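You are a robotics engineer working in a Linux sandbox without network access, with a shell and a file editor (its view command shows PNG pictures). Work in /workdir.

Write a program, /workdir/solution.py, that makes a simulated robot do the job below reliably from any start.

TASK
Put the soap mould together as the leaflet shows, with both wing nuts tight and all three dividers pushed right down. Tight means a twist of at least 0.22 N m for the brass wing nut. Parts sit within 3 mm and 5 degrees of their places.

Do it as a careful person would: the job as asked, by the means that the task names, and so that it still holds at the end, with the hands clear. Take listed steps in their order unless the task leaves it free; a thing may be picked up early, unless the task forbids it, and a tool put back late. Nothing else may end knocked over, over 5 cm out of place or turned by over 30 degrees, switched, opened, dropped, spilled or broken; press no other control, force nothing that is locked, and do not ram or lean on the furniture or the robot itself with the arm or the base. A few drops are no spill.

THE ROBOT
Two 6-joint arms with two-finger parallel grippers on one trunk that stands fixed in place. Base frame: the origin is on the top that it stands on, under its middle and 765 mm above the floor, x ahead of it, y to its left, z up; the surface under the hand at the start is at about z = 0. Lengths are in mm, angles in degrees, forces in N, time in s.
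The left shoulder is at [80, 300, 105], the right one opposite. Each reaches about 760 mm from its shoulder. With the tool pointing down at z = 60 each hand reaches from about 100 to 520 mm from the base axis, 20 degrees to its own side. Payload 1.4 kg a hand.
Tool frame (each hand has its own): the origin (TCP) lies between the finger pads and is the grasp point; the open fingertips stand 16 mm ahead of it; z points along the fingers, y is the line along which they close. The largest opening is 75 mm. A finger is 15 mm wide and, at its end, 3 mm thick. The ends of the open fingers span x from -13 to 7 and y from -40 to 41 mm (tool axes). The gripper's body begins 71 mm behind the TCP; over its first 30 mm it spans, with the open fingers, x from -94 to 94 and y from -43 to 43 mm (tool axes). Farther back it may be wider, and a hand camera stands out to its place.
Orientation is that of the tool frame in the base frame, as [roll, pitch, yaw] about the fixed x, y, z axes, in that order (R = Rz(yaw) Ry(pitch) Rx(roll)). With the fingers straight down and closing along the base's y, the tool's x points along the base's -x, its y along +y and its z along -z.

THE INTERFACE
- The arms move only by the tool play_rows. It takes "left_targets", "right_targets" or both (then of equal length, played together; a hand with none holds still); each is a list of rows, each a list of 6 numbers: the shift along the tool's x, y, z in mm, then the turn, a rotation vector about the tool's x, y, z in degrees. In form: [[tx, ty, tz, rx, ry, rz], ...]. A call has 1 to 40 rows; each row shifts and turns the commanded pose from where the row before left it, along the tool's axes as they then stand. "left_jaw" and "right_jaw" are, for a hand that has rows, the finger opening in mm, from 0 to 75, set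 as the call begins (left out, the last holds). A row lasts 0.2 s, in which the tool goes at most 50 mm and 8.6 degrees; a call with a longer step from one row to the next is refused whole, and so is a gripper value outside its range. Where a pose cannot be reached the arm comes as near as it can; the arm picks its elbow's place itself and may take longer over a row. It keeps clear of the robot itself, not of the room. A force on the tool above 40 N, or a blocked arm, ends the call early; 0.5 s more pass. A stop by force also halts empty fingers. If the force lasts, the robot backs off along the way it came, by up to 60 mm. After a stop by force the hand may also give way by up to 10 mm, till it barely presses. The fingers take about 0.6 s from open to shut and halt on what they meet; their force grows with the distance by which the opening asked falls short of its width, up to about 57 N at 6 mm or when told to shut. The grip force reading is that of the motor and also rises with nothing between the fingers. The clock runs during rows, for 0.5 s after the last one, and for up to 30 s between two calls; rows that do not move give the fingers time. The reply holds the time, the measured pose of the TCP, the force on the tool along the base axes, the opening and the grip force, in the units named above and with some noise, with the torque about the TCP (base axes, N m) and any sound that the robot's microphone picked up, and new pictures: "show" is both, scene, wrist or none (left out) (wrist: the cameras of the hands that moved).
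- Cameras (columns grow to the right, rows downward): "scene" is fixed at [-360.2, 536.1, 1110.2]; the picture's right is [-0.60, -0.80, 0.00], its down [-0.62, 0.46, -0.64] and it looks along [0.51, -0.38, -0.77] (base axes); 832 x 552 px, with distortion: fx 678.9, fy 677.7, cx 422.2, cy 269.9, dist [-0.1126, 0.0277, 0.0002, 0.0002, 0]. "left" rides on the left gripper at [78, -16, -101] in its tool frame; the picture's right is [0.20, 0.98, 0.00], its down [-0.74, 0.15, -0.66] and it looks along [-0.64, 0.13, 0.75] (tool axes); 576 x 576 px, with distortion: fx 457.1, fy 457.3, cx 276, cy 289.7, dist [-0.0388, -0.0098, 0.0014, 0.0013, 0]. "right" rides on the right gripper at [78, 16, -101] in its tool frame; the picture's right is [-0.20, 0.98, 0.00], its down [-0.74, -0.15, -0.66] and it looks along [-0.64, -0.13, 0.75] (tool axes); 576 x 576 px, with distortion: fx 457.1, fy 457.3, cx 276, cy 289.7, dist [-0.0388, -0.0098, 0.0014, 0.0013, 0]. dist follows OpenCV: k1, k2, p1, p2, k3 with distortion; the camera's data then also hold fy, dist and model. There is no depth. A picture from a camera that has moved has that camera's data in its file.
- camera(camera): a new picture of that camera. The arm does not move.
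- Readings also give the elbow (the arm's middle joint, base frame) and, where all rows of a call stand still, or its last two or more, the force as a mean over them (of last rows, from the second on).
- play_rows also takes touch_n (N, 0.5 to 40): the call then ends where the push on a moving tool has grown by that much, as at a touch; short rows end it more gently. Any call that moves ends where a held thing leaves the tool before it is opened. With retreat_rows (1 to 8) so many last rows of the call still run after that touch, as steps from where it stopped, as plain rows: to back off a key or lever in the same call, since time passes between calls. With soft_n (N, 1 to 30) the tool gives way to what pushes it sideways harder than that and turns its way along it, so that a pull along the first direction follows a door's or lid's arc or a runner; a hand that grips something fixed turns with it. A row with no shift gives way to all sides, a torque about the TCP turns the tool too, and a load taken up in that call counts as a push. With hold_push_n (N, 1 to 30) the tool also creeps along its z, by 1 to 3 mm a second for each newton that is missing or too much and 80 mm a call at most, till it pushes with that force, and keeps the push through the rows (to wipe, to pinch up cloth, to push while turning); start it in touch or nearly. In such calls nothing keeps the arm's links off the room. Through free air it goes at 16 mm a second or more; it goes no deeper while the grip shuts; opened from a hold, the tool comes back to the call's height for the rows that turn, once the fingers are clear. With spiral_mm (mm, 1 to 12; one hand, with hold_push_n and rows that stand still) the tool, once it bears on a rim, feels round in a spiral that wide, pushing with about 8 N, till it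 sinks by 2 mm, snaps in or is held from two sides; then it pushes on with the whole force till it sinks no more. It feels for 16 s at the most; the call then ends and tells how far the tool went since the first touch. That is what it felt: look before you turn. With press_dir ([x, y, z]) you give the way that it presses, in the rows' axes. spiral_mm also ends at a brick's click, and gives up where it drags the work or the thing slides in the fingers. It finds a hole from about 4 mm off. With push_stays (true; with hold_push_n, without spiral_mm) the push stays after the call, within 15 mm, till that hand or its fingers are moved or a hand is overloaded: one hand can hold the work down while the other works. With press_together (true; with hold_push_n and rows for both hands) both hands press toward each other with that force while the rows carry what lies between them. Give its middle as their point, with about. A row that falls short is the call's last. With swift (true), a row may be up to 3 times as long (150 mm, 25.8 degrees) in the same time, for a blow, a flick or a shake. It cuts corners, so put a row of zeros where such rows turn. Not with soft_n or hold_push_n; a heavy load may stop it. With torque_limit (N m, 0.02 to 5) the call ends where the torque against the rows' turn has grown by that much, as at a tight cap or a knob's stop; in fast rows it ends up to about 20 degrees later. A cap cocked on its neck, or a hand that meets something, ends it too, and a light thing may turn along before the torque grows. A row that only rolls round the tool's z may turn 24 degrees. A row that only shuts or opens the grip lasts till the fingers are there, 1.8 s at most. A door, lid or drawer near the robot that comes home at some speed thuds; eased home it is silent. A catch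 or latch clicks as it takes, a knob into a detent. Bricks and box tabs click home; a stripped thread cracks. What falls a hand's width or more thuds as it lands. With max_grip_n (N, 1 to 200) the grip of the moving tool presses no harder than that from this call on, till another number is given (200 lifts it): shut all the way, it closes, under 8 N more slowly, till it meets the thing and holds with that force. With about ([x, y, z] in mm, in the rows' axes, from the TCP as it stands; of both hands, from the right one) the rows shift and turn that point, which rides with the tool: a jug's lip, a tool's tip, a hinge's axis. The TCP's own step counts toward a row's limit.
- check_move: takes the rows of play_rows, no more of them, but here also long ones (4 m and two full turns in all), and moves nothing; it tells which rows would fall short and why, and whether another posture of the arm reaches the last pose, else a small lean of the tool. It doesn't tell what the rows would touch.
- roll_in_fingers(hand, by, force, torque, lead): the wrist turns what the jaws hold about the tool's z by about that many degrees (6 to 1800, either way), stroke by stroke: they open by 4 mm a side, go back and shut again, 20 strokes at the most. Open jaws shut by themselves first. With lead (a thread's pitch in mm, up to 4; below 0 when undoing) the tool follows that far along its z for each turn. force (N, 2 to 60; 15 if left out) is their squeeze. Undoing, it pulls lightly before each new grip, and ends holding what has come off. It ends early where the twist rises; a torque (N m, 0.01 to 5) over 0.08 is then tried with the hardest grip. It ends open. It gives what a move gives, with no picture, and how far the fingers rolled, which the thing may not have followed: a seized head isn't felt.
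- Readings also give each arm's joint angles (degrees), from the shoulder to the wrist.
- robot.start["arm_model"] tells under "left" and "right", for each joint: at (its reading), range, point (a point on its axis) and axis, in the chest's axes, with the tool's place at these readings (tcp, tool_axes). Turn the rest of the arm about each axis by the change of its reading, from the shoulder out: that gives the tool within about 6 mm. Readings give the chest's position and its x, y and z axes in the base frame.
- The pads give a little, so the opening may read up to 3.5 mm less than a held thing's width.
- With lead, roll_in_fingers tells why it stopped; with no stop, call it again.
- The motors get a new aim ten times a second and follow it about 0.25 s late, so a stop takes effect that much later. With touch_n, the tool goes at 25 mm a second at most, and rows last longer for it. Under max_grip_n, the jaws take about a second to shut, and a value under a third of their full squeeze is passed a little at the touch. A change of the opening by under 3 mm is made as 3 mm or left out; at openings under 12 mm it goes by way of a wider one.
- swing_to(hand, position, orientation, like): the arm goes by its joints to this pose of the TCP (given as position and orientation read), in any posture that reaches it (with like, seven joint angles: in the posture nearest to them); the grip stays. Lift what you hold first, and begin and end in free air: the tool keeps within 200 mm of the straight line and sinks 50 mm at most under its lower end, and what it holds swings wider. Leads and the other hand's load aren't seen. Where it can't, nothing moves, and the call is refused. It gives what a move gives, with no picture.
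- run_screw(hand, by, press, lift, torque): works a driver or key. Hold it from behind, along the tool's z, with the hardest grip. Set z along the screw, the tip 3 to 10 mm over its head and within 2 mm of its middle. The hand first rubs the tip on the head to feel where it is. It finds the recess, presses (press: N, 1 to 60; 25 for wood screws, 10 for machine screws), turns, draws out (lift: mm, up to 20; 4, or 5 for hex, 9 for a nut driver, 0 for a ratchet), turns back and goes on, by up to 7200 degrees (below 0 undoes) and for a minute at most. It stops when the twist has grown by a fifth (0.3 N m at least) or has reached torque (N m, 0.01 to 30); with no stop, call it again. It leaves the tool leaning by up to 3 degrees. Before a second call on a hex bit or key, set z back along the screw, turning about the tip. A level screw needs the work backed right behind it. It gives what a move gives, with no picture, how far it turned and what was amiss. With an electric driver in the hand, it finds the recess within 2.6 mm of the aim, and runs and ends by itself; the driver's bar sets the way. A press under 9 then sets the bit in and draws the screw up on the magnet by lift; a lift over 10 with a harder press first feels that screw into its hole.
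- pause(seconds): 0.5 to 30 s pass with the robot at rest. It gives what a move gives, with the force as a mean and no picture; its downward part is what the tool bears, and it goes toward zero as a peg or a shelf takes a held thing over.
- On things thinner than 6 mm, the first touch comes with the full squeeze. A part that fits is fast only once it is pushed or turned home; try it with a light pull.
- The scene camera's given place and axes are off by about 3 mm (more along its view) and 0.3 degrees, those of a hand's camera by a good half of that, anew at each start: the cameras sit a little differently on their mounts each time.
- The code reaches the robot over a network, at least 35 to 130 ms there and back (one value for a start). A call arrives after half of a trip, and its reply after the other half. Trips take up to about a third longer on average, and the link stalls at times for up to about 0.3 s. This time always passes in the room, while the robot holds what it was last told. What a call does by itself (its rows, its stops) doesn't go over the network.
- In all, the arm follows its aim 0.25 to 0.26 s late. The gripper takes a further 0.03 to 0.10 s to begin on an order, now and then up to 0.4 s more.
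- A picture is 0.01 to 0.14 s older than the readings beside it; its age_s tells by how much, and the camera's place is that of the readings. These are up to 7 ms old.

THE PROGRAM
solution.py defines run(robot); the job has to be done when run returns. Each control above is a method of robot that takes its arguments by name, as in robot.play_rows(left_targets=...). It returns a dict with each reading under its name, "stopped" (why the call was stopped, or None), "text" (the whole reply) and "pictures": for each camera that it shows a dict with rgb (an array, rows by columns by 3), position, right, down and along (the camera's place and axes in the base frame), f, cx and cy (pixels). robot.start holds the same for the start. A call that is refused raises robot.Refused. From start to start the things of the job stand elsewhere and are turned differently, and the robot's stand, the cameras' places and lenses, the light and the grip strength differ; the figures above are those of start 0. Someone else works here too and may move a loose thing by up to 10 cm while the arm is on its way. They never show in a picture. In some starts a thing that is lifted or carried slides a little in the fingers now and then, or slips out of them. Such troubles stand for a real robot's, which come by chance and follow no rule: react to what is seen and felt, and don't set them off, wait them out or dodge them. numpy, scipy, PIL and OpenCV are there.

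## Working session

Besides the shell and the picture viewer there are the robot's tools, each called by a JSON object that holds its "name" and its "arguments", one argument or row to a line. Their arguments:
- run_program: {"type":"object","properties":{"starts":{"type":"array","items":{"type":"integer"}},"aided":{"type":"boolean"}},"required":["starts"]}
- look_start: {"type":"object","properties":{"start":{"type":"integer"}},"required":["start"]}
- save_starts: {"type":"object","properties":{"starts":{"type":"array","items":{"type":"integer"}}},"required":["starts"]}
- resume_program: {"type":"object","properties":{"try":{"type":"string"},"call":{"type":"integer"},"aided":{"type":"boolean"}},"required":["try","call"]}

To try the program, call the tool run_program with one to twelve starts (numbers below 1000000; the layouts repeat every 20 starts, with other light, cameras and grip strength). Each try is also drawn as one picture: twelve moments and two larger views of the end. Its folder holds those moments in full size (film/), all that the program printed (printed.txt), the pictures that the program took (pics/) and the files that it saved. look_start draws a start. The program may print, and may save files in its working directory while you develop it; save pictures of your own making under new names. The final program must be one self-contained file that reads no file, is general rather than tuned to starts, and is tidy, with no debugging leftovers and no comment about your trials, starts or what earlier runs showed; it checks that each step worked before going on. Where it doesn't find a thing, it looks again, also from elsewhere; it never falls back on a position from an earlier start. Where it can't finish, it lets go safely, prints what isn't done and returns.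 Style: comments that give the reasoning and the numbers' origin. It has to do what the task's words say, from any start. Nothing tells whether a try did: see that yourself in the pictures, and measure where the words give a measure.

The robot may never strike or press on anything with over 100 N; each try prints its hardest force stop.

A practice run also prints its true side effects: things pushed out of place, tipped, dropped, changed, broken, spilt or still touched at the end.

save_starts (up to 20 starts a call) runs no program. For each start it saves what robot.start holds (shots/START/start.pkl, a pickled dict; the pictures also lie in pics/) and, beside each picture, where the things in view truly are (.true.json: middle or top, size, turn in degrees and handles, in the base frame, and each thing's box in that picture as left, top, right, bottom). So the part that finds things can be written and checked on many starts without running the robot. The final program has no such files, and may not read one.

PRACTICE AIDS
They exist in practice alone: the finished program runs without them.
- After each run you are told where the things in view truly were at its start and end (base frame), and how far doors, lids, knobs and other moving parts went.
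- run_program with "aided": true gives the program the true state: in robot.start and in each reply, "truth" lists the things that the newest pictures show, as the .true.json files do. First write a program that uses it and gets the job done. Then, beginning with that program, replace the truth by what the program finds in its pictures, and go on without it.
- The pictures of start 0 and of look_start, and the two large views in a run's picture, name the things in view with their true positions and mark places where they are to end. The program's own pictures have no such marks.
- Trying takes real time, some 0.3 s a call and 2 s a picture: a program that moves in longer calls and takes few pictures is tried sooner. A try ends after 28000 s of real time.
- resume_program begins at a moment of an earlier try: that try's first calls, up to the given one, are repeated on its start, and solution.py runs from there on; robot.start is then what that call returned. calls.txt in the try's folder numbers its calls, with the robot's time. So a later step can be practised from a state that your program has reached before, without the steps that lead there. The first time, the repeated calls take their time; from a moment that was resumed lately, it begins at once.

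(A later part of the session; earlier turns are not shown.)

```bash
cd /workdir; bash dev/sm.sh 043 | sed -E 's/( \([0-9]+ moved [a-z]+\))+/ (m)/g' | cut -c1-620
```

```text
61:  Lsi0. Lsi0. Ren1. Ren10_ Len-1. Rnu26w10/17> (m) [271 DROP nut 14 16] [272 nut slipped from the fingers] Rnu25 {297 the force on the tool passed its limit at 43 N (th}w64/28 [297 nut holds the fingers 63.9 mm] Rnu26w10/13>w44/64.T02 PUSH@449 Rnu25w10/16>w44/62.T02 Llo0.P Rsh6. Rsh4.7PP 1127s 2818s
65:  Lsi0. Lsi0. Ren1 (m) [135 DROP end 5 14] [136 end slipped from the fingers] Ren12. Ren1. Rnu6w44/38 (m) [239 DROP nut 7 25] [240 nut slipped from the fingers] Lnu26w10/10>w44/63.T02 Rnu24w44/9>w17/76.T02 Llo0.pP Rsh6.1 Rsh5.PP 999s 2445s
70:  (m) Lsi0w12/0. Lsi0. Ren1. Ren10 [170 end holds the fingers 25.7 mm] Ren10 [189 end twisted in the fingers] {192 the held thing left the tool; the commanded pose i} [192 end slipped from the fingers] Ren23> (m). Rnu22w44/11>w17/82. (m)T02 Rnu26w10/19>w45/61.T02 Llo0.P Rsh6. Rsh3.PP 978s 2430s
76:  Lsi0. Lsi0. Ren1 (m) [134 DROP end 8 17] [135 end slipped from the fingers] Len27_ Ren1. Len-1 (m) {241 the held thing left the tool; the commanded pose i} [241 end slipped from the fingers] Len31>. Rnu7w44/47.T02 Rnu25w10/22>w44/52.T02 Llo0.P Rsh11. Rsh6 [694 short doesn't go in].1PP 1105s 2895s
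82:  Lsi0. Lsi0. Ren1 (m) [139 DROP end 15 17] [140 end slipped from the fingers] [326 end is lost] [523 end is lost] Lsi19 (m)> (m) [609 right arm finds no free way]_ Lsi0 [648 left arm finds no free way] [665 left arm finds no free way]_ Rsi0 [697 right arm finds no free way]_ Lsi0 [725 left arm finds no free way] [765 left arm finds no free way]_ Rsi0 [797 right arm finds no free way]_ Lsi1_ 1770s 3727s
83:  Lsi0. Lsi0. Ren1 (m) [153 DROP end 3 13] [154 end slipped from the fingers] Ren29 (m)>. Ren1. Rnu25w10/3>w44/56.T02 Rnu24w10/9>w44/42.T02 Llo0.P Rsh6.1P Rsh10.PP 1005s 2488s
86:  Lsi0.4 Lsi0. Ren1 (m) [200 DROP end 9 16] [201 end slipped from the fingers] Ren23 (m)> (m) [260 end holds the fingers 25.7 mm] (m) PUSH@315 (m) Rsi26> [383 left arm finds no free way] [385 left arm finds no free way]_ Lsi0 [411 left arm finds no free way]_ Lsi0 [434 left arm finds no free way] [434 left arm finds no free way]_ Lsi0 [456 left arm finds no free way]_ Rsi1 [486 right arm finds no free way] [486 right arm finds no free way]_ Lsi0 [516 left arm finds no free way]_ Lsi0 [538 left arm finds no free way] [538 left arm finds no free way]_ Lsi0 [559 left arm finds no free way]_ Rsi1 [588 right arm fi
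87:  (m) Lsi0w12/0.1 Lsi0. Ren1. Ren10_ Len-1. Rnu23w44/13> (m) [286 DROP nut 6 20] [287 nut slipped from the fingers] Rnu25w44/4>w17/57.T02 Rnu25w44/1>w17/99.T02 Llo0.P Rsh7. Rsh4.1PP 1007s 2557s
89:  Lsi0. Lsi0. Len0 (m) [125 DROP end 5 12] [126 end slipped from the fingers] Ren1. Ren20_ Len1. Lnu10w44/48 (m) {258 the held thing left the tool; the commanded pose i} [258 nut slipped from the fingers] Lnu16w17/13>w44/91. (m)T02 Lnu22w44/21_ Lnu1w44/22.T02 Llo0. (m) {617 the force on the tool passed its limit at 42 N (th}pP Rsh6 (m) [663 DROP short 4 18] [664 short slipped from the fingers] Rsh8. Lsh2. Rsh22>.PP 1281s 3034s
91:  Lsi0. Lsi0. Ren1 (m) [136 DROP end 1 15] [137 end slipped from the fingers] Ren1. Ren20 (m)> (m). Rnu0w44/11 (m) [269 DROP nut 5 12] [270 nut slipped from the fingers] Rnu1w44/11.T02 Rnu24w10/2>w44/59.T02 Llo0.pP Rsh15.2 Rsh7.PP 985s 2482s
93:  Lsi0. Lsi0. Len0 (m) [138 DROP end 5 13] [139 end slipped from the fingers] Ren1. Ren19.2 Rnu10w44/35.T02 Rnu24w10/2>w44/67.T02 Llo0.1P Rsh6. Lsh2. Rsh9>>.PPP 1082s 2752s
94:  (m) Lsi0w12/0. Lsi0. Len0. Ren10_ Len-1.1 Rnu0w44/11.T02 Rnu25w10/32>w44/38.T02 Llo0. {515 the force on the tool passed its limit at 43 N (th}P Rsh7 [546 base isn't where it was] Rsh7 [629 base isn't where it was] Lsh2.3 Rsh11.PP 1206s 3063s
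```

```bash
cd /workdir && for d in runs/043_*; do echo "== $d"; grep -E " (carry end|gripped|held|gauge|hover|seated end)" $d/log.txt | awk '/carry/{p=1} /carry nut/{p=0} p{print} /seated end/{p=0}' | grep -E "gripped|gauge" | cut -c1-110; done | head -90
```

```text
== runs/043_start61
141 150s gripped [0.3 -0.4 -0.6 -0.2 0.1 -0.1] 28.50 tilt 19.84 sink -0.04 3.88
186 206s gripped [-0.4 0.6 -0.6 -0.1 -0.0 -0.1] 27.90 tilt 0.27 sink -0.13 0.96
224 255s gripped [-0.4 0.1 -1.0 -0.1 0.1 -0.3] 27.90 tilt 0.35 sink -0.90 1.48
== runs/043_start65
127 140s gripped [-0.7 -0.7 -0.0 -0.2 -0.0 -0.2] 28.30 tilt 19.92 sink -0.08 0.42
156 189s gripped [-0.5 0.4 -0.3 -0.4 -0.1 0.1] 29.10 tilt 21.84 sink 0.44 1.11
188 228s gripped [-0.1 0.2 -0.5 -0.0 0.1 -0.0] 27.20 tilt 25.24 sink 0.13 2.17
== runs/043_start70
138 145s gripped [-0.1 -0.7 0.4 -0.2 -0.1 -0.0] 28.20 tilt 20.04 sink 0.00 1.23
170 187s gripped [-0.9 -0.6 -0.0 -0.1 0.1 -0.1] 25.70 tilt 0.06 sink -0.15 1.02
188 207s gripped [-0.3 0.4 0.1 0.3 -0.2 -0.0] 27.90 tilt 0.24 sink 0.04 2.74
211 251s gripped [0.1 1.1 0.3 -0.0 -0.2 0.0] 55.20 tilt 15.16 sink 0.81 0.24
231 274s gripped [-0.2 -0.3 -0.3 0.1 0.2 0.1] 28.50 tilt 58.81 sink -25.10 0.67
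== runs/043_start76
126 139s gripped [-0.3 0.8 0.9 0.1 -0.1 -0.0] 28.60 tilt 20.05 sink -0.04 0.03
167 216s gripped [-0.6 0.3 -0.8 0.0 -0.2 -0.1] 26.60 tilt 28.34 sink -0.21 0.17
194 247s gripped [-0.1 0.8 -0.6 0.1 0.1 0.0] 28.60 tilt 19.64 sink -0.24 0.45
236 290s gripped [-0.2 0.3 0.9 0.2 0.1 -0.0] 27.70 tilt 5.25 sink -1.57 0.43
238 292s   gauge True [-0.1 -10.9 -25.1 -17.9 0.1 0.2]
263 342s gripped [0.9 -0.7 0.6 0.0 0.2 0.2] 55.20 tilt 14.99 sink -0.58 0.68
278 362s gripped [-0.3 -0.2 -0.8 0.2 0.0 -0.2] 28.80 tilt 67.78 sink -45.28 2.01
== runs/043_start82
130 132s gripped [0.2 -1.0 0.0 -0.1 0.1 0.1] 28.30 tilt 19.82 sink -0.04 1.37
575 1456s gripped [0.1 0.6 0.0 0.1 0.2 -0.3] 59.10 tilt 14.76 sink -0.15 3.54
601 1483s gripped [-0.3 0.3 0.3 -0.2 0.1 0.0] 11.50 tilt 51.44 sink -72.56 0.38
645 1526s gripped [0.1 -0.8 0.6 0.1 -0.0 0.0] 11.50 tilt 0.44 sink 0.67 -0.05
693 1572s gripped [0.0 -0.4 0.5 -0.0 0.1 0.2] 11.50 tilt 4.76 sink -0.20 -0.03
723 1601s gripped [-0.9 0.0 -0.1 0.2 0.2 -0.2] 11.50 tilt 10.00 sink -0.23 1.00
793 1721s gripped [0.9 0.4 -0.9 -0.1 0.0 0.2] 11.50 tilt 5.54 sink 0.85 0.63
824 1752s gripped [-1.0 0.1 -0.5 -0.1 0.1 -0.1] 11.50 tilt 1.35 sink 3.47 0.76
== runs/043_start83
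145 170s gripped [0.3 0.3 0.0 -0.2 0.1 -0.2] 28.50 tilt 19.81 sink -0.45 -0.07
175 222s gripped [-0.2 0.3 -0.2 -0.3 0.0 -0.3] 54.80 tilt 28.49 sink 0.71 0.34
194 239s gripped [-0.2 0.3 -0.5 0.3 -0.2 0.2] 27.50 tilt 58.49 sink -46.13 0.80
245 301s gripped [0.6 -0.8 -0.0 -0.0 0.4 0.4] 27.50 tilt 25.07 sink 0.19 0.26
== runs/043_start86
192 226s gripped [1.0 0.9 0.4 -0.2 0.1 0.3] 28.60 tilt 19.87 sink -0.05 1.37
240 311s gripped [-0.4 0.3 -0.6 -0.1 0.1 0.1] 55.10 tilt 27.14 sink 0.85 0.66
258 331s gripped [-1.1 -0.7 -0.4 0.3 -0.2 0.1] 25.70 tilt 49.34 sink -22.11 1.35
357 593s gripped [0.5 -1.3 -2.8 0.2 -0.2 0.3] 59.80 tilt 19.08 sink 4.41 2.66
372 610s gripped [0.9 0.8 0.4 0.2 -0.0 -0.1] 11.50 tilt 56.84 sink -33.43 1.53
409 650s gripped [-0.8 -0.2 1.0 0.1 -0.0 0.3] 11.70 tilt 0.18 sink 0.70 -0.14
432 672s gripped [0.4 -0.6 -0.2 -0.0 -0.0 0.1] 11.70 tilt 10.31 sink -0.37 0.04
454 694s gripped [-0.7 0.4 -0.9 0.2 -0.0 0.0] 11.70 tilt 0.53 sink 1.47 1.27
484 725s gripped [0.1 -0.3 0.4 0.2 -0.2 0.1] 11.70 tilt 9.49 sink 1.10 1.22
514 755s gripped [-0.9 0.3 -0.4 -0.1 -0.3 0.0] 11.70 tilt 1.33 sink 3.16 1.46
536 776s gripped [-0.4 -0.1 -1.2 -0.1 -0.1 0.3] 11.50 tilt 11.05 sink 2.07 1.83
557 797s gripped [-0.7 0.4 0.9 -0.1 -0.2 -0.3] 11.70 tilt 1.13 sink 2.03 1.69
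586 827s gripped [0.3 0.2 -0.1 0.0 0.0 -0.1] 11.70 tilt 8.97 sink 2.32 0.83
== runs/043_start87
165 186s gripped [-0.4 0.4 -0.7 -0.2 0.1 0.1] 28.30 tilt 19.91 sink -0.15 0.45
209 237s gripped [1.0 0.1 -0.6 0.1 0.1 -0.1] 27.80 tilt 0.25 sink 0.17 0.98
242 275s gripped [0.7 -0.2 -0.6 -0.1 0.2 -0.0] 27.80 tilt 0.43 sink -0.86 1.03
== runs/043_start89
118 135s gripped [0.5 -1.0 0.4 0.2 0.2 0.0] 27.60 tilt 20.11 sink -0.11 1.88
147 194s gripped [-0.0 -0.5 -0.0 -0.1 0.2 -0.2] 28.40 tilt 19.84 sink 0.02 0.77
187 239s gripped [0.2 0.7 -0.8 -0.3 0.3 -0.0] 11.20 tilt 55.85 sink 0.50 1.13
216 279s gripped [0.7 0.0 0.8 -0.2 0.2 0.1] 28.80 tilt 20.11 sink -0.05 2.91
== runs/043_start91
128 137s gripped [-0.1 0.4 -0.4 -0.2 -0.1 0.1] 28.30 tilt 20.06 sink 0.01 1.88
156 187s gripped [-0.6 0.3 -1.0 0.0 -0.2 0.1] 28.30 tilt 20.01 sink -0.16 2.06
204 242s gripped [-0.3 -0.0 -0.6 0.1 0.3 -0.1] 55.00 tilt 31.80 sink 1.84 0.57
220 261s gripped [0.3 -0.3 -0.9 0.0 -0.1 0.1] 27.70 tilt 47.79 sink -24.17 0.76
== runs/043_start93
129 147s gripped [0.4 -0.4 -0.3 -0.0 0.2 0.1] 27.60 tilt 15.22 sink -0.17 1.19
160 206s gripped [-0.5 -0.5 -0.6 0.2 0.1 -0.3] 28.50 tilt 20.09 sink -0.10 1.05
211 267s gripped [-0.2 -0.2 -0.9 0.3 0.1 -0.2] 28.20 tilt 9.07 sink 0.36 3.22
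== runs/043_start94
147 168s gripped [0.6 0.7 0.1 0.0 0.2 -0.0] 27.50 tilt 20.23 sink -0.19 -0.97
184 216s gripped [0.7 0.3 -0.2 0.1 -0.0 -0.1] 27.70 tilt 0.42 sink -0.03 1.31
214 250s gripped [-0.4 -0.7 -1.1 -0.1 0.0 -0.1] 27.90 tilt 0.30 sink 0.10 1.52
231 270s   gauge True [0.4 3.8 7.9 6.2 -1.1 -0.2]
```

```bash
cd /workdir && grep -vE "see |move |CHECK|lower" runs/043_start82/log.txt | sed -n '18,200p' | cut -c1-170 | awk 'NR<30 || NR>75' | head -90
```

```text
83 81s left side [-0.4 -0.1 0.0 0.1 -0.1 0.2] 0.79
83 81s carry side left 0.00 True [-2.0 0.0 39.0 0.0 180.0 0.0] [258.1 53.9 16.0 -0.0 0.1 -89.5]
93 92s gripped [0.2 -0.2 0.7 0.1 0.0 -0.2] 11.50 tilt 0.33 sink 0.20 0.18
95 94s held 0.00 True False [-2.2 0.0 38.1 -0.1 179.7 0.1] [258.1 53.9 16.0 -0.0 0.1 -89.5]
109 110s hover [-2.5 -1.8 13.4 -0.3 -1.6 0.3] in hand [-0.2 -0.1 43.6 -0.2 179.0 0.2]
112 113s   down? [0.0 -0.6 0.8 -0.1 0.2 -0.3] 1.33 0.04
112 113s seated side [0.0 -0.6 0.8 -0.1 0.2 -0.3] 0
117 117s left side [0.3 -1.0 -0.1 -0.3 -0.2 -0.2] 0.76
117 117s carry end right 1.15 True [0.0 -30.8 39.9 -116.4 116.4 20.5] [310.7 -45.1 19.8 0.1 0.1 0.6]
130 132s gripped [0.2 -1.0 0.0 -0.1 0.1 0.1] 28.30 tilt 19.82 sink -0.04 1.37
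132 134s held 0.33 True False [0.0 -31.1 38.5 -116.4 116.6 20.7] [310.7 -45.1 19.8 0.1 0.1 0.6]
138 140s MOVED soap mould side [257.0, 56.0, 46.0] -90.00 -> [236.0, 56.0, 33.0] -90.00 67
138 140s MOVED soap mould end [316.0, -52.0, 137.0] -90.00 -> [307.0, -67.0, 76.0] -90.00 11
139 141s MOVED soap mould side [236.0, 56.0, 33.0] -90.00 -> [232.0, 56.0, 26.0] -90.00 90
139 141s TROUBLE the DROP end 15 17
140 142s TROUBLE the end slipped from the fingers
145 146s   find? end [316.5 -54.0 20.0] [307.3 -56.7 49.8] 13.77 -1 [11.7 7.8 7.7 6.1 4.9]
149 161s   find? end [316.5 -54.0 20.0] [308.8 -56.9 51.4] 15.07 0 [28.2 21.8 16.8 11.4 8.6]
153 176s   find? end [316.5 -54.0 20.0] [221.2 18.0 23.8] 93.56 -1 [1.9 0.4 0.1 -0.1 -0.2]
157 190s   find? end [221.2 18.0 23.8] [230.3 5.1 41.9] 86.21 1 [14.2 11.1 10.8 10.7 10.5]
164 206s   find? end [230.3 5.1 41.9] [229.2 4.8 43.5] 79.55 -2 [7.0 -1.4 -3.4 -4.2 -5.0]
168 220s   find? end [221.2 18.0 23.8] [232.0 4.6 38.7] 91.84 -3 [11.4 8.9 1.4 -6.3 -6.4]
172 234s   find? end [280.0 0.0 20.0] [248.0 -34.9 43.5] 97.35 -1 [5.4 4.6 4.0 3.9 2.7]
179 252s   find? end [280.0 -150.0 20.0] [284.8 -78.6 48.1] 87.30 1 [6.4 0.7 0.7 -0.3 -0.7]
182 267s   find? end [284.8 -78.6 48.1] [228.9 6.3 40.7] 83.75 1 [10.9 3.2 0.8 0.1 -0.9]
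185 281s   find? end [228.9 6.3 40.7] [230.7 6.2 40.8] 89.00 -2 [9.0 -0.8 -1.0 -1.3 -2.2]
192 301s   find? end [430.0 0.0 20.0] [319.6 -72.7 49.5] 1.75 -1 [2.2 -1.5 -3.3 -3.5 -5.0]
199 322s   find? end [430.0 -150.0 20.0] [421.3 -54.4 29.3] 5.36 -1 [-5.0 -5.2 -5.7 -6.5 -8.0]
206 340s   find? end [130.0 0.0 20.0] [225.2 18.0 33.8] 47.64 1 [3.1 0.4 -0.6 -1.0 -1.5]
436 1056s   find? end [430.0 -300.0 20.0] [465.5 -345.7 28.2] 14.92 -1 [2.5 1.8 1.3 -3.1 -3.4]
440 1073s   find? end [130.0 150.0 20.0] [110.6 167.9 27.6] 10.86 1 [10.8 9.9 6.7 5.7 5.3]
450 1096s   find? end [110.6 167.9 27.6] [109.5 162.9 29.4] 161.88 0 [-8.0 -10.2 -11.5 -14.7 -14.7]
457 1121s   find? end [130.0 -300.0 20.0] [136.7 -295.7 22.8] 89.48 -1 [3.5 2.6 2.0 0.7 0.7]
461 1136s   find? end [280.0 300.0 20.0] [258.4 179.5 43.1] 87.19 -1 [-11.9 -15.1 -15.2 -15.3 -15.3]
465 1150s   find? end [430.0 300.0 20.0] [539.7 329.6 25.7] 89.94 -1 [-4.1 -4.7 -4.7 -7.2 -7.8]
469 1164s   find? end [280.0 -450.0 20.0] [355.7 -513.1 32.2] 51.45 -1 [1.6 1.5 0.7 -1.1 -1.2]
476 1186s   find? end [130.0 300.0 20.0] [159.8 388.3 21.1] 90.24 1 [6.8 5.5 5.0 1.3 0.9]
480 1198s   find? end [159.8 388.3 21.1] [157.6 385.9 29.6] 94.50 -2 [6.1 5.6 4.7 2.8 0.8]
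486 1218s   find? end [430.0 -450.0 20.0] [490.8 -517.9 20.1] 85.06 -1 [5.2 4.0 2.0 1.8 1.4]
490 1229s   find? end [130.0 -450.0 20.0] [233.9 -461.6 28.3] 1.86 1 [10.8 9.0 8.6 8.2 5.7]
494 1244s   find? end [233.9 -461.6 28.3] [122.8 -328.0 28.0] 85.95 0 [5.7 1.3 -0.4 -1.7 -2.1]
498 1257s   find? end [280.0 450.0 20.0] [299.8 448.6 28.8] 176.26 -1 [-5.5 -5.7 -8.2 -8.5 -8.5]
502 1268s   find? end [430.0 450.0 20.0] [497.1 377.9 23.4] 87.52 -1 [-3.6 -6.2 -6.8 -7.0 -8.0]
506 1281s   find? end [130.0 450.0 20.0] [129.5 419.0 35.9] 53.10 -1 [-0.6 -3.0 -3.9 -7.1 -9.1]
511 1294s   find? end [316.5 -54.0 20.0] [304.4 -52.7 50.9] 13.93 1 [15.7 6.8 6.2 5.3 4.4]
515 1307s   find? end [304.4 -52.7 50.9] [305.1 -52.8 52.0] 164.49 0 [9.6 4.5 3.9 0.9 0.5]
519 1320s   find? end [316.5 -54.0 20.0] [328.6 -63.6 54.0] 30.04 -3 [-6.6 -7.7 -9.0 -9.1 -9.9]
523 1333s   find? end [316.5 -54.0 20.0] [303.0 -54.7 64.1] 23.98 -2 [32.6 11.8 -7.5 -9.6 -11.4]
523 1333s TROUBLE the end is lost
540 1361s   find? end [316.5 -54.0 20.0] [354.4 -41.1 48.3] 13.07 -1 [3.9 3.7 3.5 2.7 0.3]
545 1376s   find? end [316.5 -54.0 20.0] [312.7 -57.2 45.4] 15.26 0 [6.6 6.2 6.0 -6.0 -6.4]
549 1389s   find? end [316.5 -54.0 20.0] [279.9 -76.5 48.4] 177.46 0 [0.4 -0.9 -1.6 -1.7 -1.9]
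553 1400s   find? end [279.9 -76.5 48.4] [337.1 -45.8 46.5] 2.07 1 [9.4 9.4 7.9 6.0 4.9]
557 1412s   find? end [337.1 -45.8 46.5] [304.0 -58.3 66.6] 43.77 -2 [26.7 9.2 8.8 7.6 4.9]
561 1428s   find? end [279.9 -76.5 48.4] [303.5 -56.2 73.6] 33.10 3 [141.0 97.8 71.3 11.2 4.7]
561 1428s found end [303.8 -56.5 73.6] 32.99
565 1444s carry side left 19.31 False [-60.4 14.1 30.0 -15.7 119.3 -119.3] [212.4 22.5 150.3 48.2 -8.0 6.2]
575 1456s gripped [0.1 0.6 0.0 0.1 0.2 -0.3] 59.10 tilt 14.76 sink -0.15 3.54
576 1457s MOVED soap mould side [357.0, 57.0, 46.0] -90.00 -> [364.0, 57.0, 46.0] -90.00 11
576 1457s MOVED soap mould end [303.0, -54.0, 74.0] -97.00 -> [321.0, -54.0, 89.0] -85.00 36
577 1459s MOVED soap mould side [364.0, 57.0, 46.0] -90.00 -> [371.0, 57.0, 45.0] -90.00 25
577 1459s MOVED soap mould end [321.0, -54.0, 89.0] -85.00 -> [338.0, -54.0, 96.0] -77.00 42
579 1461s MOVED soap mould end [336.0, -54.0, 95.0] -78.00 -> [328.0, -53.0, 92.0] -82.00 39
580 1461s held 14.33 False True [-60.6 14.0 30.2 -15.8 119.5 -119.5] [212.4 22.4 150.2 48.1 -8.0 6.3]
585 1466s MOVED soap mould side [367.0, 57.0, 46.0] -90.00 -> [355.0, 57.0, 46.0] -90.00 8
585 1466s MOVED soap mould end [328.0, -53.0, 92.0] -82.00 -> [300.0, -53.0, 70.0] -101.00 35
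601 1483s gripped [-0.3 0.3 0.3 -0.2 0.1 0.0] 11.50 tilt 51.44 sink -72.56 0.38
604 1487s held 0.06 True False [-2.5 0.1 37.6 0.3 174.7 -0.5] [256.9 53.4 15.2 -0.1 -0.1 90.7]
609 1492s TROUBLE the right arm finds no free way
609 1492s held 12.02 False False [-2.5 0.1 37.6 0.3 174.7 -0.5] [130.0 -60.0 0.0 0.0 0.0 60.0]
625 1508s   set down [-0.9 -0.9 0.2 0.2 -0.8 -0.1] 0.83
625 1508s carry side left 0.00 True [2.0 -0.0 39.0 -180.0 0.0 0.0] [260.6 55.1 15.2 -0.1 -0.1 90.7]
645 1526s gripped [0.1 -0.8 0.6 0.1 -0.0 0.0] 11.50 tilt 0.44 sink 0.67 -0.05
647 1528s held 0.70 True False [1.9 0.0 38.9 -180.0 -0.5 -1.3] [260.6 55.1 15.2 -0.1 -0.1 90.7]
648 1528s TROUBLE the left arm finds no free way
655 1533s   find? nut [215.5 -257.6 20.0] [215.4 -257.3 15.8] 91.88 1 [24.4 24.3 23.3 23.1 21.8]
659 1536s   find? nut [215.4 -257.3 15.8] [215.2 -257.5 17.2] 92.23 2 [46.7 42.4 41.2 41.2 41.1]
659 1536s found nut [215.2 -257.6 17.1] 91.69
659 1536s held 0.70 True False [1.9 0.0 38.9 -180.0 -0.5 -1.3] [259.5 54.7 15.2 -0.1 -0.1 90.6]
665 1543s TROUBLE the left arm finds no free way
665 1543s held 12.21 False False [1.9 0.0 38.9 -180.0 -0.5 -1.3] [130.0 -60.0 0.0 0.0 0.0 60.0]
677 1555s   set down [0.4 0.3 -0.2 0.1 0.9 -0.1] 0.88
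677 1555s carry side right 0.20 True [-2.8 0.0 38.8 0.0 175.0 0.0] [259.3 54.7 15.1 -0.1 -0.1 90.5]
693 1572s gripped [0.0 -0.4 0.5 -0.0 0.1 0.2] 11.50 tilt 4.76 sink -0.20 -0.03
695 1573s held 0.11 True False [-2.8 0.2 39.2 0.4 175.0 -0.4] [259.3 54.7 15.1 -0.1 -0.1 90.5]
697 1573s TROUBLE the right arm finds no free way
697 1573s held 12.43 False False [-2.8 0.2 39.2 0.4 175.0 -0.4] [140.0 0.0 0.0 0.0 0.0 80.0]
708 1585s   set down [-0.7 1.4 -0.0 0.2 -0.5 0.2] 0.57
708 1585s carry side left 0.41 True [3.5 -0.0 38.5 -179.3 0.0 15.7] [259.9 55.2 14.7 -0.1 -0.1 91.0]
723 1601s gripped [-0.9 0.0 -0.1 0.2 0.2 -0.2] 11.50 tilt 10.00 sink -0.23 1.00
```

View /workdir/runs/043_start82/film.png

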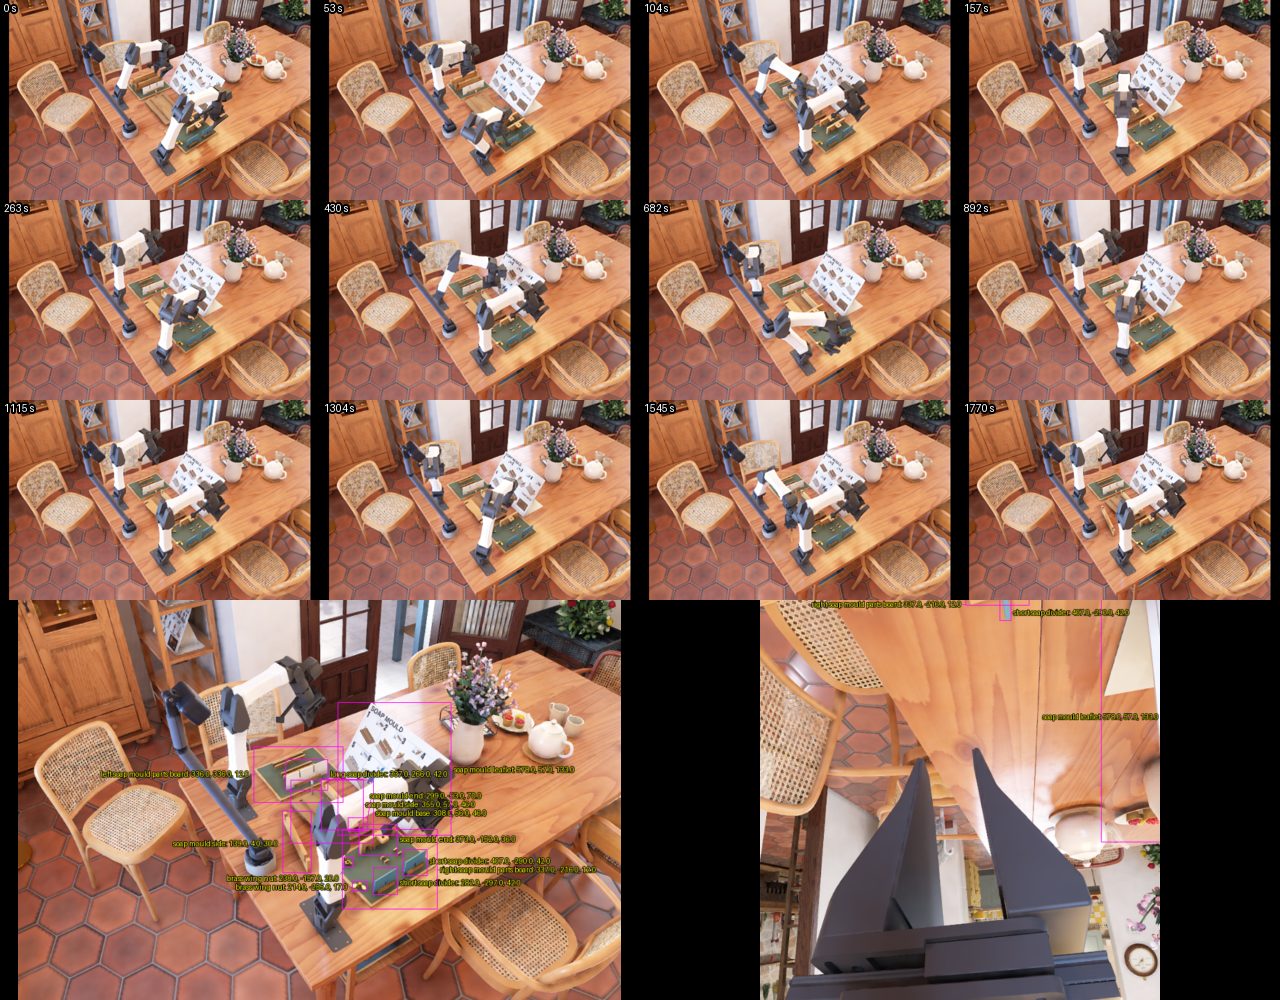

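```bash
cd /workdir && grep -E "^1(4|5|6)[0-9] .* see " runs/043_start82/log.txt | cut -c1-170; grep -vE "see |move |CHECK|lower" runs/043_start86/log.txt | awk '$1>=199 && $1<=412' | cut -c1-150; sed -n '/^class World/,/^class Hunt/p' src/50_world.py
```

```text
145 146s     see right 0.9/0.23 ba:65/0.35 ri:34/0.85 si:41/0.18 si:34/0.50 en:21/0.84 nu:48/0.77
149 161s     see right 0.9/0.28 ba:72/0.29 ri:49/0.63 si:38/0.25 si:41/0.36 en:76/0.71
157 190s     see left 0.8/0.83 ba:55/0.34 le:20/0.73 si:35/0.14 si:13/0.63
164 206s     see left 0.1/0.63 ba:44/0.37 ri:60/0.58 si:42/0.20 si:44/0.57 en:46/0.34 sh:11/0.87 nu:28/0.69
168 220s     see left 0.2/0.11 ba:36/0.34 ri:42/0.39 si:12/0.43 en:12/0.13 nu:8/0.01 nu:14/0.24
199 232s MOVED soap mould end [319.0, -135.0, 36.0] -88.00 -> [279.0, -74.0, 23.0] -86.00 67
200 233s TROUBLE the DROP end 9 16
201 234s TROUBLE the end slipped from the fingers
206 237s   find? end [263.7 -56.8 20.0] [274.8 -73.6 23.2] 67.09 1 [46.8 46.3 37.5 26.2 18.0]
209 252s   find? end [274.8 -73.6 23.2] [274.7 -73.7 23.4] 66.89 2 [97.1 97.1 97.1 97.0 50.5]
209 252s found end [275.1 -74.1 23.6] 66.94
221 272s   find? end [315.5 -134.4 20.0] [315.8 -137.4 35.4] 7.90 1 [39.0 38.9 38.7 38.6 16.0]
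225 285s   find? end [315.8 -137.4 35.4] [315.8 -137.4 35.2] 8.05 2 [78.1 78.1 77.9 77.9 77.1]
225 285s found end [316.1 -137.5 34.8] 8.16
225 285s carry end right 22.63 False [-32.4 17.6 28.0 -15.7 119.3 -119.3] [274.0 -23.4 157.3 -29.9 52.6 95.9]
240 311s gripped [-0.4 0.3 -0.6 -0.1 0.1 0.1] 55.10 tilt 27.14 sink 0.85 0.66
241 312s MOVED soap mould base [251.0, 83.0, 46.0] -83.00 -> [255.0, 87.0, 64.0] -83.00 7
241 312s MOVED soap mould side [302.0, 89.0, 46.0] -83.00 -> [305.0, 94.0, 60.0] -83.00 7
241 312s MOVED soap mould side [201.0, 77.0, 46.0] -83.00 -> [204.0, 82.0, 67.0] -83.00 7
242 314s MOVED soap mould base [255.0, 87.0, 64.0] -83.00 -> [256.0, 85.0, 77.0] -83.00 12
242 314s MOVED soap mould side [305.0, 94.0, 60.0] -83.00 -> [307.0, 91.0, 71.0] -83.00 12
242 314s MOVED soap mould side [204.0, 82.0, 67.0] -83.00 -> [206.0, 81.0, 84.0] -83.00 12
243 314s held 13.52 False True [-34.0 17.4 28.6 -23.5 117.9 -113.4] [273.8 -22.0 155.3 -28.9 48.2 93.7]
248 321s MOVED soap mould base [256.0, 85.0, 77.0] -83.00 -> [254.0, 68.0, 46.0] -84.00 0
248 321s MOVED soap mould side [307.0, 91.0, 71.0] -83.00 -> [305.0, 73.0, 46.0] -84.00 0
248 321s MOVED soap mould side [206.0, 81.0, 83.0] -83.00 -> [223.0, 64.0, 36.0] -84.00 59
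258 331s gripped [-1.1 -0.7 -0.4 0.3 -0.2 0.1] 25.70 tilt 49.34 sink -22.11 1.35
260 335s TROUBLE the end holds the fingers 25.7 mm apart
280 349s   find? side [200.4 62.7 20.0] [218.9 64.3 35.8] 59.25 1 [32.1 32.1 28.0 20.5 17.3]
283 369s   find? side [218.9 64.3 35.8] [218.9 64.9 36.2] 58.97 2 [54.3 53.9 52.1 33.2 31.8]
283 369s found side [218.1 64.8 36.5] 58.75
297 398s MOVED soap mould end [167.0, -43.0, 74.0] 28.00 -> [176.0, -63.0, 23.0] 25.00 40
298 400s   set down [2.5 -1.0 2.7 -0.5 -0.9 -0.6] 48.81
302 402s   find? end [163.1 -41.9 20.0] [172.3 -62.3 22.6] 39.75 1 [40.9 21.3 16.4 15.6 9.7]
306 416s   find? end [172.3 -62.3 22.6] [172.1 -62.3 22.6] 39.89 0 [75.5 75.5 65.5 39.5 39.5]
311 431s   find? end [163.1 -41.9 20.0] [172.2 -62.3 22.6] 39.77 1 [130.2 130.2 130.2 71.4 71.4]
315 445s   find? end [172.2 -62.3 22.6] [172.2 -62.3 22.6] 39.77 2 [183.9 183.6 182.4 182.4 182.4]
315 445s found end [172.2 -62.4 22.7] 39.81
315 445s push side left [266.1 14.8 65.7 0.0 170.0 -0.0] [-52.3 52.3 0.0]
325 489s MOVED soap mould side [305.0, 73.0, 46.0] -84.00 -> [292.0, 71.0, 46.0] -84.00 0
325 489s MOVED soap mould end [176.0, -63.0, 23.0] 25.00 -> [167.0, -60.0, 24.0] 35.00 39
330 493s   find? side [182.1 101.8 20.0] [205.6 64.4 36.5] 63.15 1 [18.0 9.6 7.0 -0.3 -0.4]
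334 515s   find? side [205.6 64.4 36.5] [205.4 63.7 36.4] 58.97 0 [42.2 42.0 41.9 28.7 25.2]
338 535s   find? side [182.1 101.8 20.0] [205.4 63.7 36.4] 58.95 1 [75.4 75.2 75.2 75.2 71.1]
342 558s   find? side [205.4 63.7 36.4] [205.4 63.7 36.4] 58.99 4 [114.6 114.4 114.3 114.3 114.3]
342 558s found side [204.9 63.6 36.5] 59.26
342 558s carry side right 26.34 False [-0.0 10.5 32.2 -0.0 139.9 -113.3] [294.0 -27.1 157.7 -42.9 69.1 115.2]
357 593s gripped [0.5 -1.3 -2.8 0.2 -0.2 0.3] 59.80 tilt 19.08 sink 4.41 2.66
360 596s held 16.99 False True [-1.4 12.6 32.8 0.0 140.0 -112.6] [294.1 -26.9 157.5 -43.0 68.2 115.3]
372 610s gripped [0.9 0.8 0.4 0.2 -0.0 -0.1] 11.50 tilt 56.84 sink -33.43 1.53
375 614s held 0.37 True False [-18.6 0.0 38.8 179.3 0.4 15.5] [186.4 60.7 15.8 0.0 -0.1 96.2]
383 622s TROUBLE the left arm finds no free way
383 622s held 0.37 True False [-18.6 0.0 38.8 179.3 0.4 15.5] [186.4 60.7 15.8 0.0 -0.1 96.2]
385 622s TROUBLE the left arm finds no free way
385 622s held 12.37 False False [-18.6 0.0 38.8 179.3 0.4 15.5] [350.0 120.0 0.0 0.0 0.0 100.0]
398 641s   set down [-1.2 0.9 -1.1 0.1 0.2 0.6] 0.20
398 641s carry side left 0.00 True [2.0 -0.0 39.0 -180.0 0.0 0.0] [186.4 60.8 15.8 0.0 -0.0 96.1]
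409 650s gripped [-0.8 -0.2 1.0 0.1 -0.0 0.3] 11.70 tilt 0.18 sink 0.70 -0.14
411 652s held 0.00 True False [1.2 0.1 38.5 179.6 0.2 0.4] [186.4 60.8 15.8 0.0 -0.0 96.1]
411 652s TROUBLE the left arm finds no free way
411 652s held 12.41 False False [1.2 0.1 38.5 179.6 0.2 0.4] [350.0 120.0 0.0 0.0 0.0 100.0]
class World:
    """The robot and the things of the job, kept up to date from pictures."""

    ENOUGH = 8.0        # weight of edges in view, about three long ones, below which a body isn't judged
    FITS = 0.38         # share of matching edges: between a right fit's and a wrong one's

    def __init__(self, start):
        self.estimate = e = Estimate()
        self.limbs = {name: Limb(e, name, start) for name in ("left", "right")}
        # The brief's 3 mm and 0.3 degrees.
        self.overview = Frame(e, None, camera_pose(start["pictures"]["scene"]), sigmas(3, 4, 0.3, 0.3))
        self.bodies = [Body(e, kind) for kind in ("base", "left board", "right board", "leaflet", "side", "side",
                                                  "end", "end", "long", "short", "short", "nut", "nut")]
        self.base, self.left_board, self.right_board, self.leaflet = self.bodies[:4]
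        for board, racks in ((self.left_board, LEFT_RACKS), (self.right_board, RIGHT_RACKS)):
            for kind, places in racks.items():
                for part, (x, y) in zip(self.of(kind), places):
                    part.place(board, shift(x, y, BOARD_TOP), (3, 0.3, 0.1, 0.7, 0.1, 0.3))
        self.find_mounts(start)

    def find_mounts(self, start):
        """The hand cameras sit a little differently each time; the fingers' outlines tell how."""
        fingers = Body(self.estimate, "nut")
        for name, limb in self.limbs.items():
            fingers.shape = Shape(hand_pieces(limb.opening)[:10], step=1.5)
            fingers.place(limb.tool, shift(), sigmas(0.2, 0.2, 0.05, 0.05))
            view = View(start["pictures"][name], limb.camera)
            view.block([])
            fit = Fit(self.estimate, view, [fingers], [fingers])
            fit.search([fingers])
            fit.polish()
            fit.commit()

    def of(self, kind):
        return [b for b in self.bodies if b.kind == kind]

    def known(self):
        return [b for b in self.bodies if b.known]

    def view(self, name, picture, scale=1.0):
        """A picture made ready for fitting, with the robot itself masked out."""
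        limb = self.limbs.get(name)
        view = View(picture, limb.camera if limb else self.overview, scale)
        if limb:
            other = self.limbs["right" if name == "left" else "left"]
            view.block(*robot_outline(limb, other, view.camera.pose(), limb.tool.pose(), limb.opening))
        else:
            view.block(*robot_outline(*self.limbs.values(), view.camera.pose()))
        return view

    def see(self, view, watch=()):
        """Corrects the estimate by a picture, and returns the verdict on each body.

        The watched bodies are searched for one by one. A body that doesn't fit has no say.
        """
        for limb in self.limbs.values():
            limb.age()
        for body in self.known():
            body.loosen(sigmas(0.1, 0.05, 0.015, 0.03))     # so that no fit is ever final
        bodies = [b for b in self.known() if b is not self.leaflet or view.camera is self.overview]
        for healing in (False, True):
            fit = Fit(self.estimate, view, bodies, self.known())
            fit.search(bodies)
            fit.search(bodies, 600)
            for body in watch:
                fit.search([b for b in bodies if b.rides_on(body)], 1200)
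            fit.polish()
            verdict = fit.verdict()
            # What stands free and fits badly in plain view may have been nudged: doubt it, and fit again.
            # Not so a nut, which may have rolled or dropped a step as well.
            nudged = [b for b, (shown, share) in verdict.items()
                      if b.parent is None and b.kind != "nut" and shown > 4 * self.ENOUGH and share < self.FITS + 0.1]
            if healing or not nudged or view.camera is self.overview:
                break
            fit.undo()
            for body in nudged:
                body.loosen(sigmas(4, 0.3, 0.1, 1.5))
            watch = list(watch) + nudged
        for body, (shown, share) in verdict.items():
            if shown > self.ENOUGH * (1 if body in watch else 3):
                # What stands on a body bears witness for it.
                weights, shares = np.transpose([v for b, v in verdict.items() if b.rides_on(body)])
                body.suspect = max(share, np.average(shares, weights=weights) - 0.1) < self.FITS - 0.05
        # A glimpse of a vaguely known body matches too easily to be believed.
        fit.bodies = [b for b, (shown, share) in verdict.items()
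                      if share >= self.FITS and shown > (3 if b.doubt() < 2 or b in watch else 4 * self.ENOUGH)]
        if sum(verdict[b][0] for b in fit.bodies) < self.ENOUGH:
            fit.undo()
            return {b: (shown, min(share, CHANCE)) for b, (shown, share) in verdict.items()}
        fit.move(0)
        fit.polish((SHARP,) * 3)
        fit.commit()
        return verdict

    def sinking(self, body):
        """How deep a body reaches into the table or a known thing; negative if it floats."""
        points = apply(body.pose(), np.vstack([body.shape.points, body.shape.skin]))
        return max([-points[:, 2].min()] + [b.shape.depth(apply(inverse(b.pose()), points)).max()
                                            for b in self.known() if not b.rides_on(body)])


class Still:
    """A camera as it stood when it took a picture."""

    def __init__(self, camera):
        self.stood = camera.pose()

    def pose(self):
        return self.stood

    def motion(self):
        return np.zeros((6, Estimate.SIZE))


class Hunt:
```

```bash
cd /workdir; grep -vE "move |CHECK|lower" runs/043_start94/log.txt | awk '$1>=528 && $1<=660' | cut -c1-150 | head -70; echo; grep -vE "see |CHECK|lower" runs/043_start76/log.txt | awk '$1>=655 && $1<=722' | grep -v "move " | cut -c1-150
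```

```text
529 814s     see right 0.8/0.14 ri:40/0.68 *sh:27/0.83
531 816s gripped [-0.2 -0.0 -0.3 0.0 0.0 0.0] 3.10 tilt 29.72 sink 0.12 0.16
533 818s     see right 0.1/0.03 ri:32/0.81 *sh:28/0.84
533 818s held 2.11 True False [16.5 0.1 58.8 -0.1 150.0 -0.2] [282.7 75.7 20.0 0.3 -0.0 -4.9]
541 827s     see right 1.0/0.13 ri:41/0.56 si:26/0.70 en:21/0.71 lo:17/0.79 *sh:28/0.84 nu:25/0.64
546 834s     see left 2.0/1.12 ba:65/0.31 ri:92/0.23 si:50/0.37 si:22/0.48 en:41/0.31 en:45/0.60 lo:48/0.59 sh:15/0.13 *sh:36/0.10 nu:22/0.14 nu:34/0.
546 834s TROUBLE the base isn't where it was
550 844s     see left 0.4/0.67 *ba:25/0.23 ri:33/0.68 si:23/0.27 si:41/0.11 en:35/0.31 en:39/0.16 lo:51/0.09 sh:33/0.83 nu:9/0.22 nu:61/0.08
554 845s     see left 0.2/0.12 *ba:25/0.21 ri:35/0.61 si:24/0.28 si:42/0.11 en:35/0.36 en:40/0.15 lo:51/0.11 sh:30/0.76 nu:62/0.07
558 847s     see left 0.3/0.08 ri:50/0.46 si:45/0.28 si:47/0.22 en:48/0.36 en:52/0.17 lo:47/0.15 sh:29/0.70 nu:64/0.07
558 847s   find? base [303.0 109.2 20.0] [285.7 105.8 45.4] 0.20 1 [94.6 94.5 94.4 62.9 -43.4]
565 862s   find? base [303.0 109.2 20.0] [286.1 105.4 45.3] 0.03 1 [6.8 5.2 4.7 4.3 1.2]
569 871s     see left 0.5/0.18 le:44/0.79 si:35/0.77 si:17/0.81 en:60/0.59 lo:35/0.63 nu:41/0.21
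569 871s   find? base [286.1 105.4 45.3] [285.9 106.0 45.4] 0.21 1 [68.7 68.3 65.2 62.5 47.0]
574 884s     see left 0.8/0.19 ri:51/0.59 si:37/0.64 si:40/0.69 en:43/0.56 en:39/0.60 lo:62/0.58 nu:21/0.59 nu:65/0.55
574 884s   find? base [285.9 106.0 45.4] [285.9 106.2 45.4] 0.25 2 [168.0 167.8 167.7 167.5 167.5]
574 884s     see left 0.1/0.04 *ba:54/0.61 ri:50/0.60 si:30/0.72 si:39/0.69 en:43/0.57 en:36/0.65 lo:62/0.59 nu:19/0.63 nu:61/0.59
574 884s found base [286.1 106.2 45.4] 0.24
574 884s held inf True False [17.4 -0.0 57.9 -0.2 150.2 -0.0] [288.9 137.2 19.6 -0.3 0.1 175.2]
583 904s   set down [8.4 0.8 -0.4 0.2 -1.8 0.1] 1.62
587 908s     see right 0.3/0.38 ri:141/0.65 sh:23/0.72
587 908s   find? short [298.8 -317.9 20.0] [299.3 -318.2 34.6] 0.29 -1 [5.9 5.4 0.6 0.1 -0.8]
591 921s     see right 0.6/0.43 ri:70/0.79 sh:27/0.72
591 921s   find? short [298.8 -317.9 20.0] [299.3 -318.2 34.3] 0.14 0 [31.3 31.2 30.8 30.6 30.1]
598 935s   find? short [298.8 -317.9 20.0] [299.0 -317.1 34.1] 2.70 1 [4.5 4.5 4.3 3.8 0.6]
602 944s     see right 0.3/0.17 ri:83/0.82 sh:31/0.84
602 944s   find? short [299.0 -317.1 34.1] [299.6 -318.3 34.3] 0.41 1 [11.5 11.4 11.3 10.8 10.7]
606 954s     see right 0.8/0.39 ri:104/0.60 sh:32/0.83
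606 954s   find? short [299.6 -318.3 34.3] [299.7 -318.3 34.5] 0.43 2 [24.1 24.1 23.9 22.4 22.4]
606 954s     see right 0.3/0.05 ri:104/0.60 sh:32/0.83 *sh:44/0.85
606 954s found short [299.8 -318.5 34.5] 0.45
606 954s carry short right 6.76 True [16.8 0.0 59.8 0.0 150.0 0.0] [283.2 75.1 19.7 -0.1 -0.2 -4.9]
611 975s     see right 0.8/0.12 ri:67/0.82 *sh:23/0.85
613 977s     see right 0.5/0.08 ri:71/0.76 *sh:33/0.86
615 980s gripped [-1.2 -0.7 0.1 0.1 0.0 0.3] 3.10 tilt 30.29 sink 0.29 2.26
617 982s     see right 0.3/0.26 ri:64/0.78 *sh:28/0.85
617 982s held 2.72 True False [17.1 0.1 60.2 0.0 150.0 0.0] [283.2 75.1 19.7 -0.1 -0.2 -4.9]
623 988s     see right 0.7/0.35 ri:41/0.55 si:26/0.73 en:19/0.79 lo:15/0.76 *sh:28/0.84 nu:22/0.63
629 994s     see left 0.7/0.32 ba:46/0.30 le:15/0.20 ri:96/0.17 si:48/0.33 si:24/0.22 en:44/0.12 en:40/0.52 lo:51/0.28 sh:9/0.11 *sh:36/0.12 nu:26/0.1
629 994s TROUBLE the base isn't where it was
633 1000s     see left 1.1/0.55 *ba:31/0.44 ri:32/0.66 si:36/0.66 si:41/0.45 en:40/0.34 en:35/0.25 lo:54/0.40 sh:36/0.80 nu:57/0.20
637 1001s     see left 0.6/0.17 *ba:41/0.63 ri:30/0.65 si:31/0.80 si:39/0.78 en:42/0.66 en:52/0.61 lo:52/0.68 sh:37/0.79 nu:52/0.53
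637 1001s held inf True False [17.6 -0.0 59.9 -0.0 149.9 0.0] [289.9 138.5 19.9 -0.2 -0.1 175.1]
649 1021s   set down [0.3 1.3 -1.4 0.1 0.3 -0.1] 0.21
656 1031s     see left 1.1/0.20 ba:28/0.55 ri:48/0.50 si:23/0.73 en:47/0.57
656 1031s   find? short [407.6 63.1 20.0] [404.1 34.8 34.5] 5.74 1 [5.6 3.9 2.1 2.0 -0.6]
659 1042s     see left 1.0/0.25 ri:73/0.59 si:22/0.80 en:32/0.56 lo:32/0.61 nu:10/0.66
659 1042s   find? short [404.1 34.8 34.5] [409.7 63.8 34.3] 0.04 0 [17.2 17.1 16.2 15.8 -0.0]

655 1009s   down? [3.8 3.3 56.2 0.7 -1.8 -0.3] 57.64 -1.58
660 1014s   down? [-1.0 5.6 40.2 0.0 0.8 0.1] 40.83 -0.01
666 1021s   down? [0.2 4.1 46.7 -0.1 0.4 0.1] 46.93 -0.92
671 1028s   down? [1.1 3.8 47.9 -0.2 -0.2 0.0] 47.98 -0.80
677 1034s   down? [0.0 3.6 49.0 -0.1 0.4 0.1] 49.38 -0.31
681 1040s   down? [2.7 3.8 50.2 0.0 0.7 -1.4] 50.73 -0.14
685 1046s   down? [-3.7 3.1 50.8 0.0 0.9 0.9] 51.56 -0.02
690 1052s   down? [-0.9 2.7 50.9 -0.2 0.4 0.2] 51.19 -0.29
694 1057s   down? [-1.5 2.8 51.6 -0.2 1.1 0.1] 52.51 0.06
694 1057s TROUBLE the short doesn't go in
695 1060s held 4.14 True False [16.9 -0.5 70.4 -0.6 -163.9 -2.0] [274.0 61.3 16.8 -0.1 -0.3 178.8]
706 1068s hover [4.0 -0.9 84.6 1.4 0.7 -0.3] in hand [-0.4 0.1 65.4 0.6 164.1 0.3]
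710 1072s   down? [-7.3 0.9 54.7 0.2 2.1 -0.0] 56.36 0.14
714 1077s   down? [-0.4 1.6 46.7 0.5 0.2 -0.1] 46.88 -0.02
718 1081s   down? [-0.0 0.8 25.4 -0.1 -0.0 0.0] 25.44 -0.12
719 1082s   down? [0.0 0.5 11.4 -0.3 0.1 0.1] 11.51 0.00
719 1082s seated short [0.0 0.5 11.4 -0.3 0.1 0.1] 1
```

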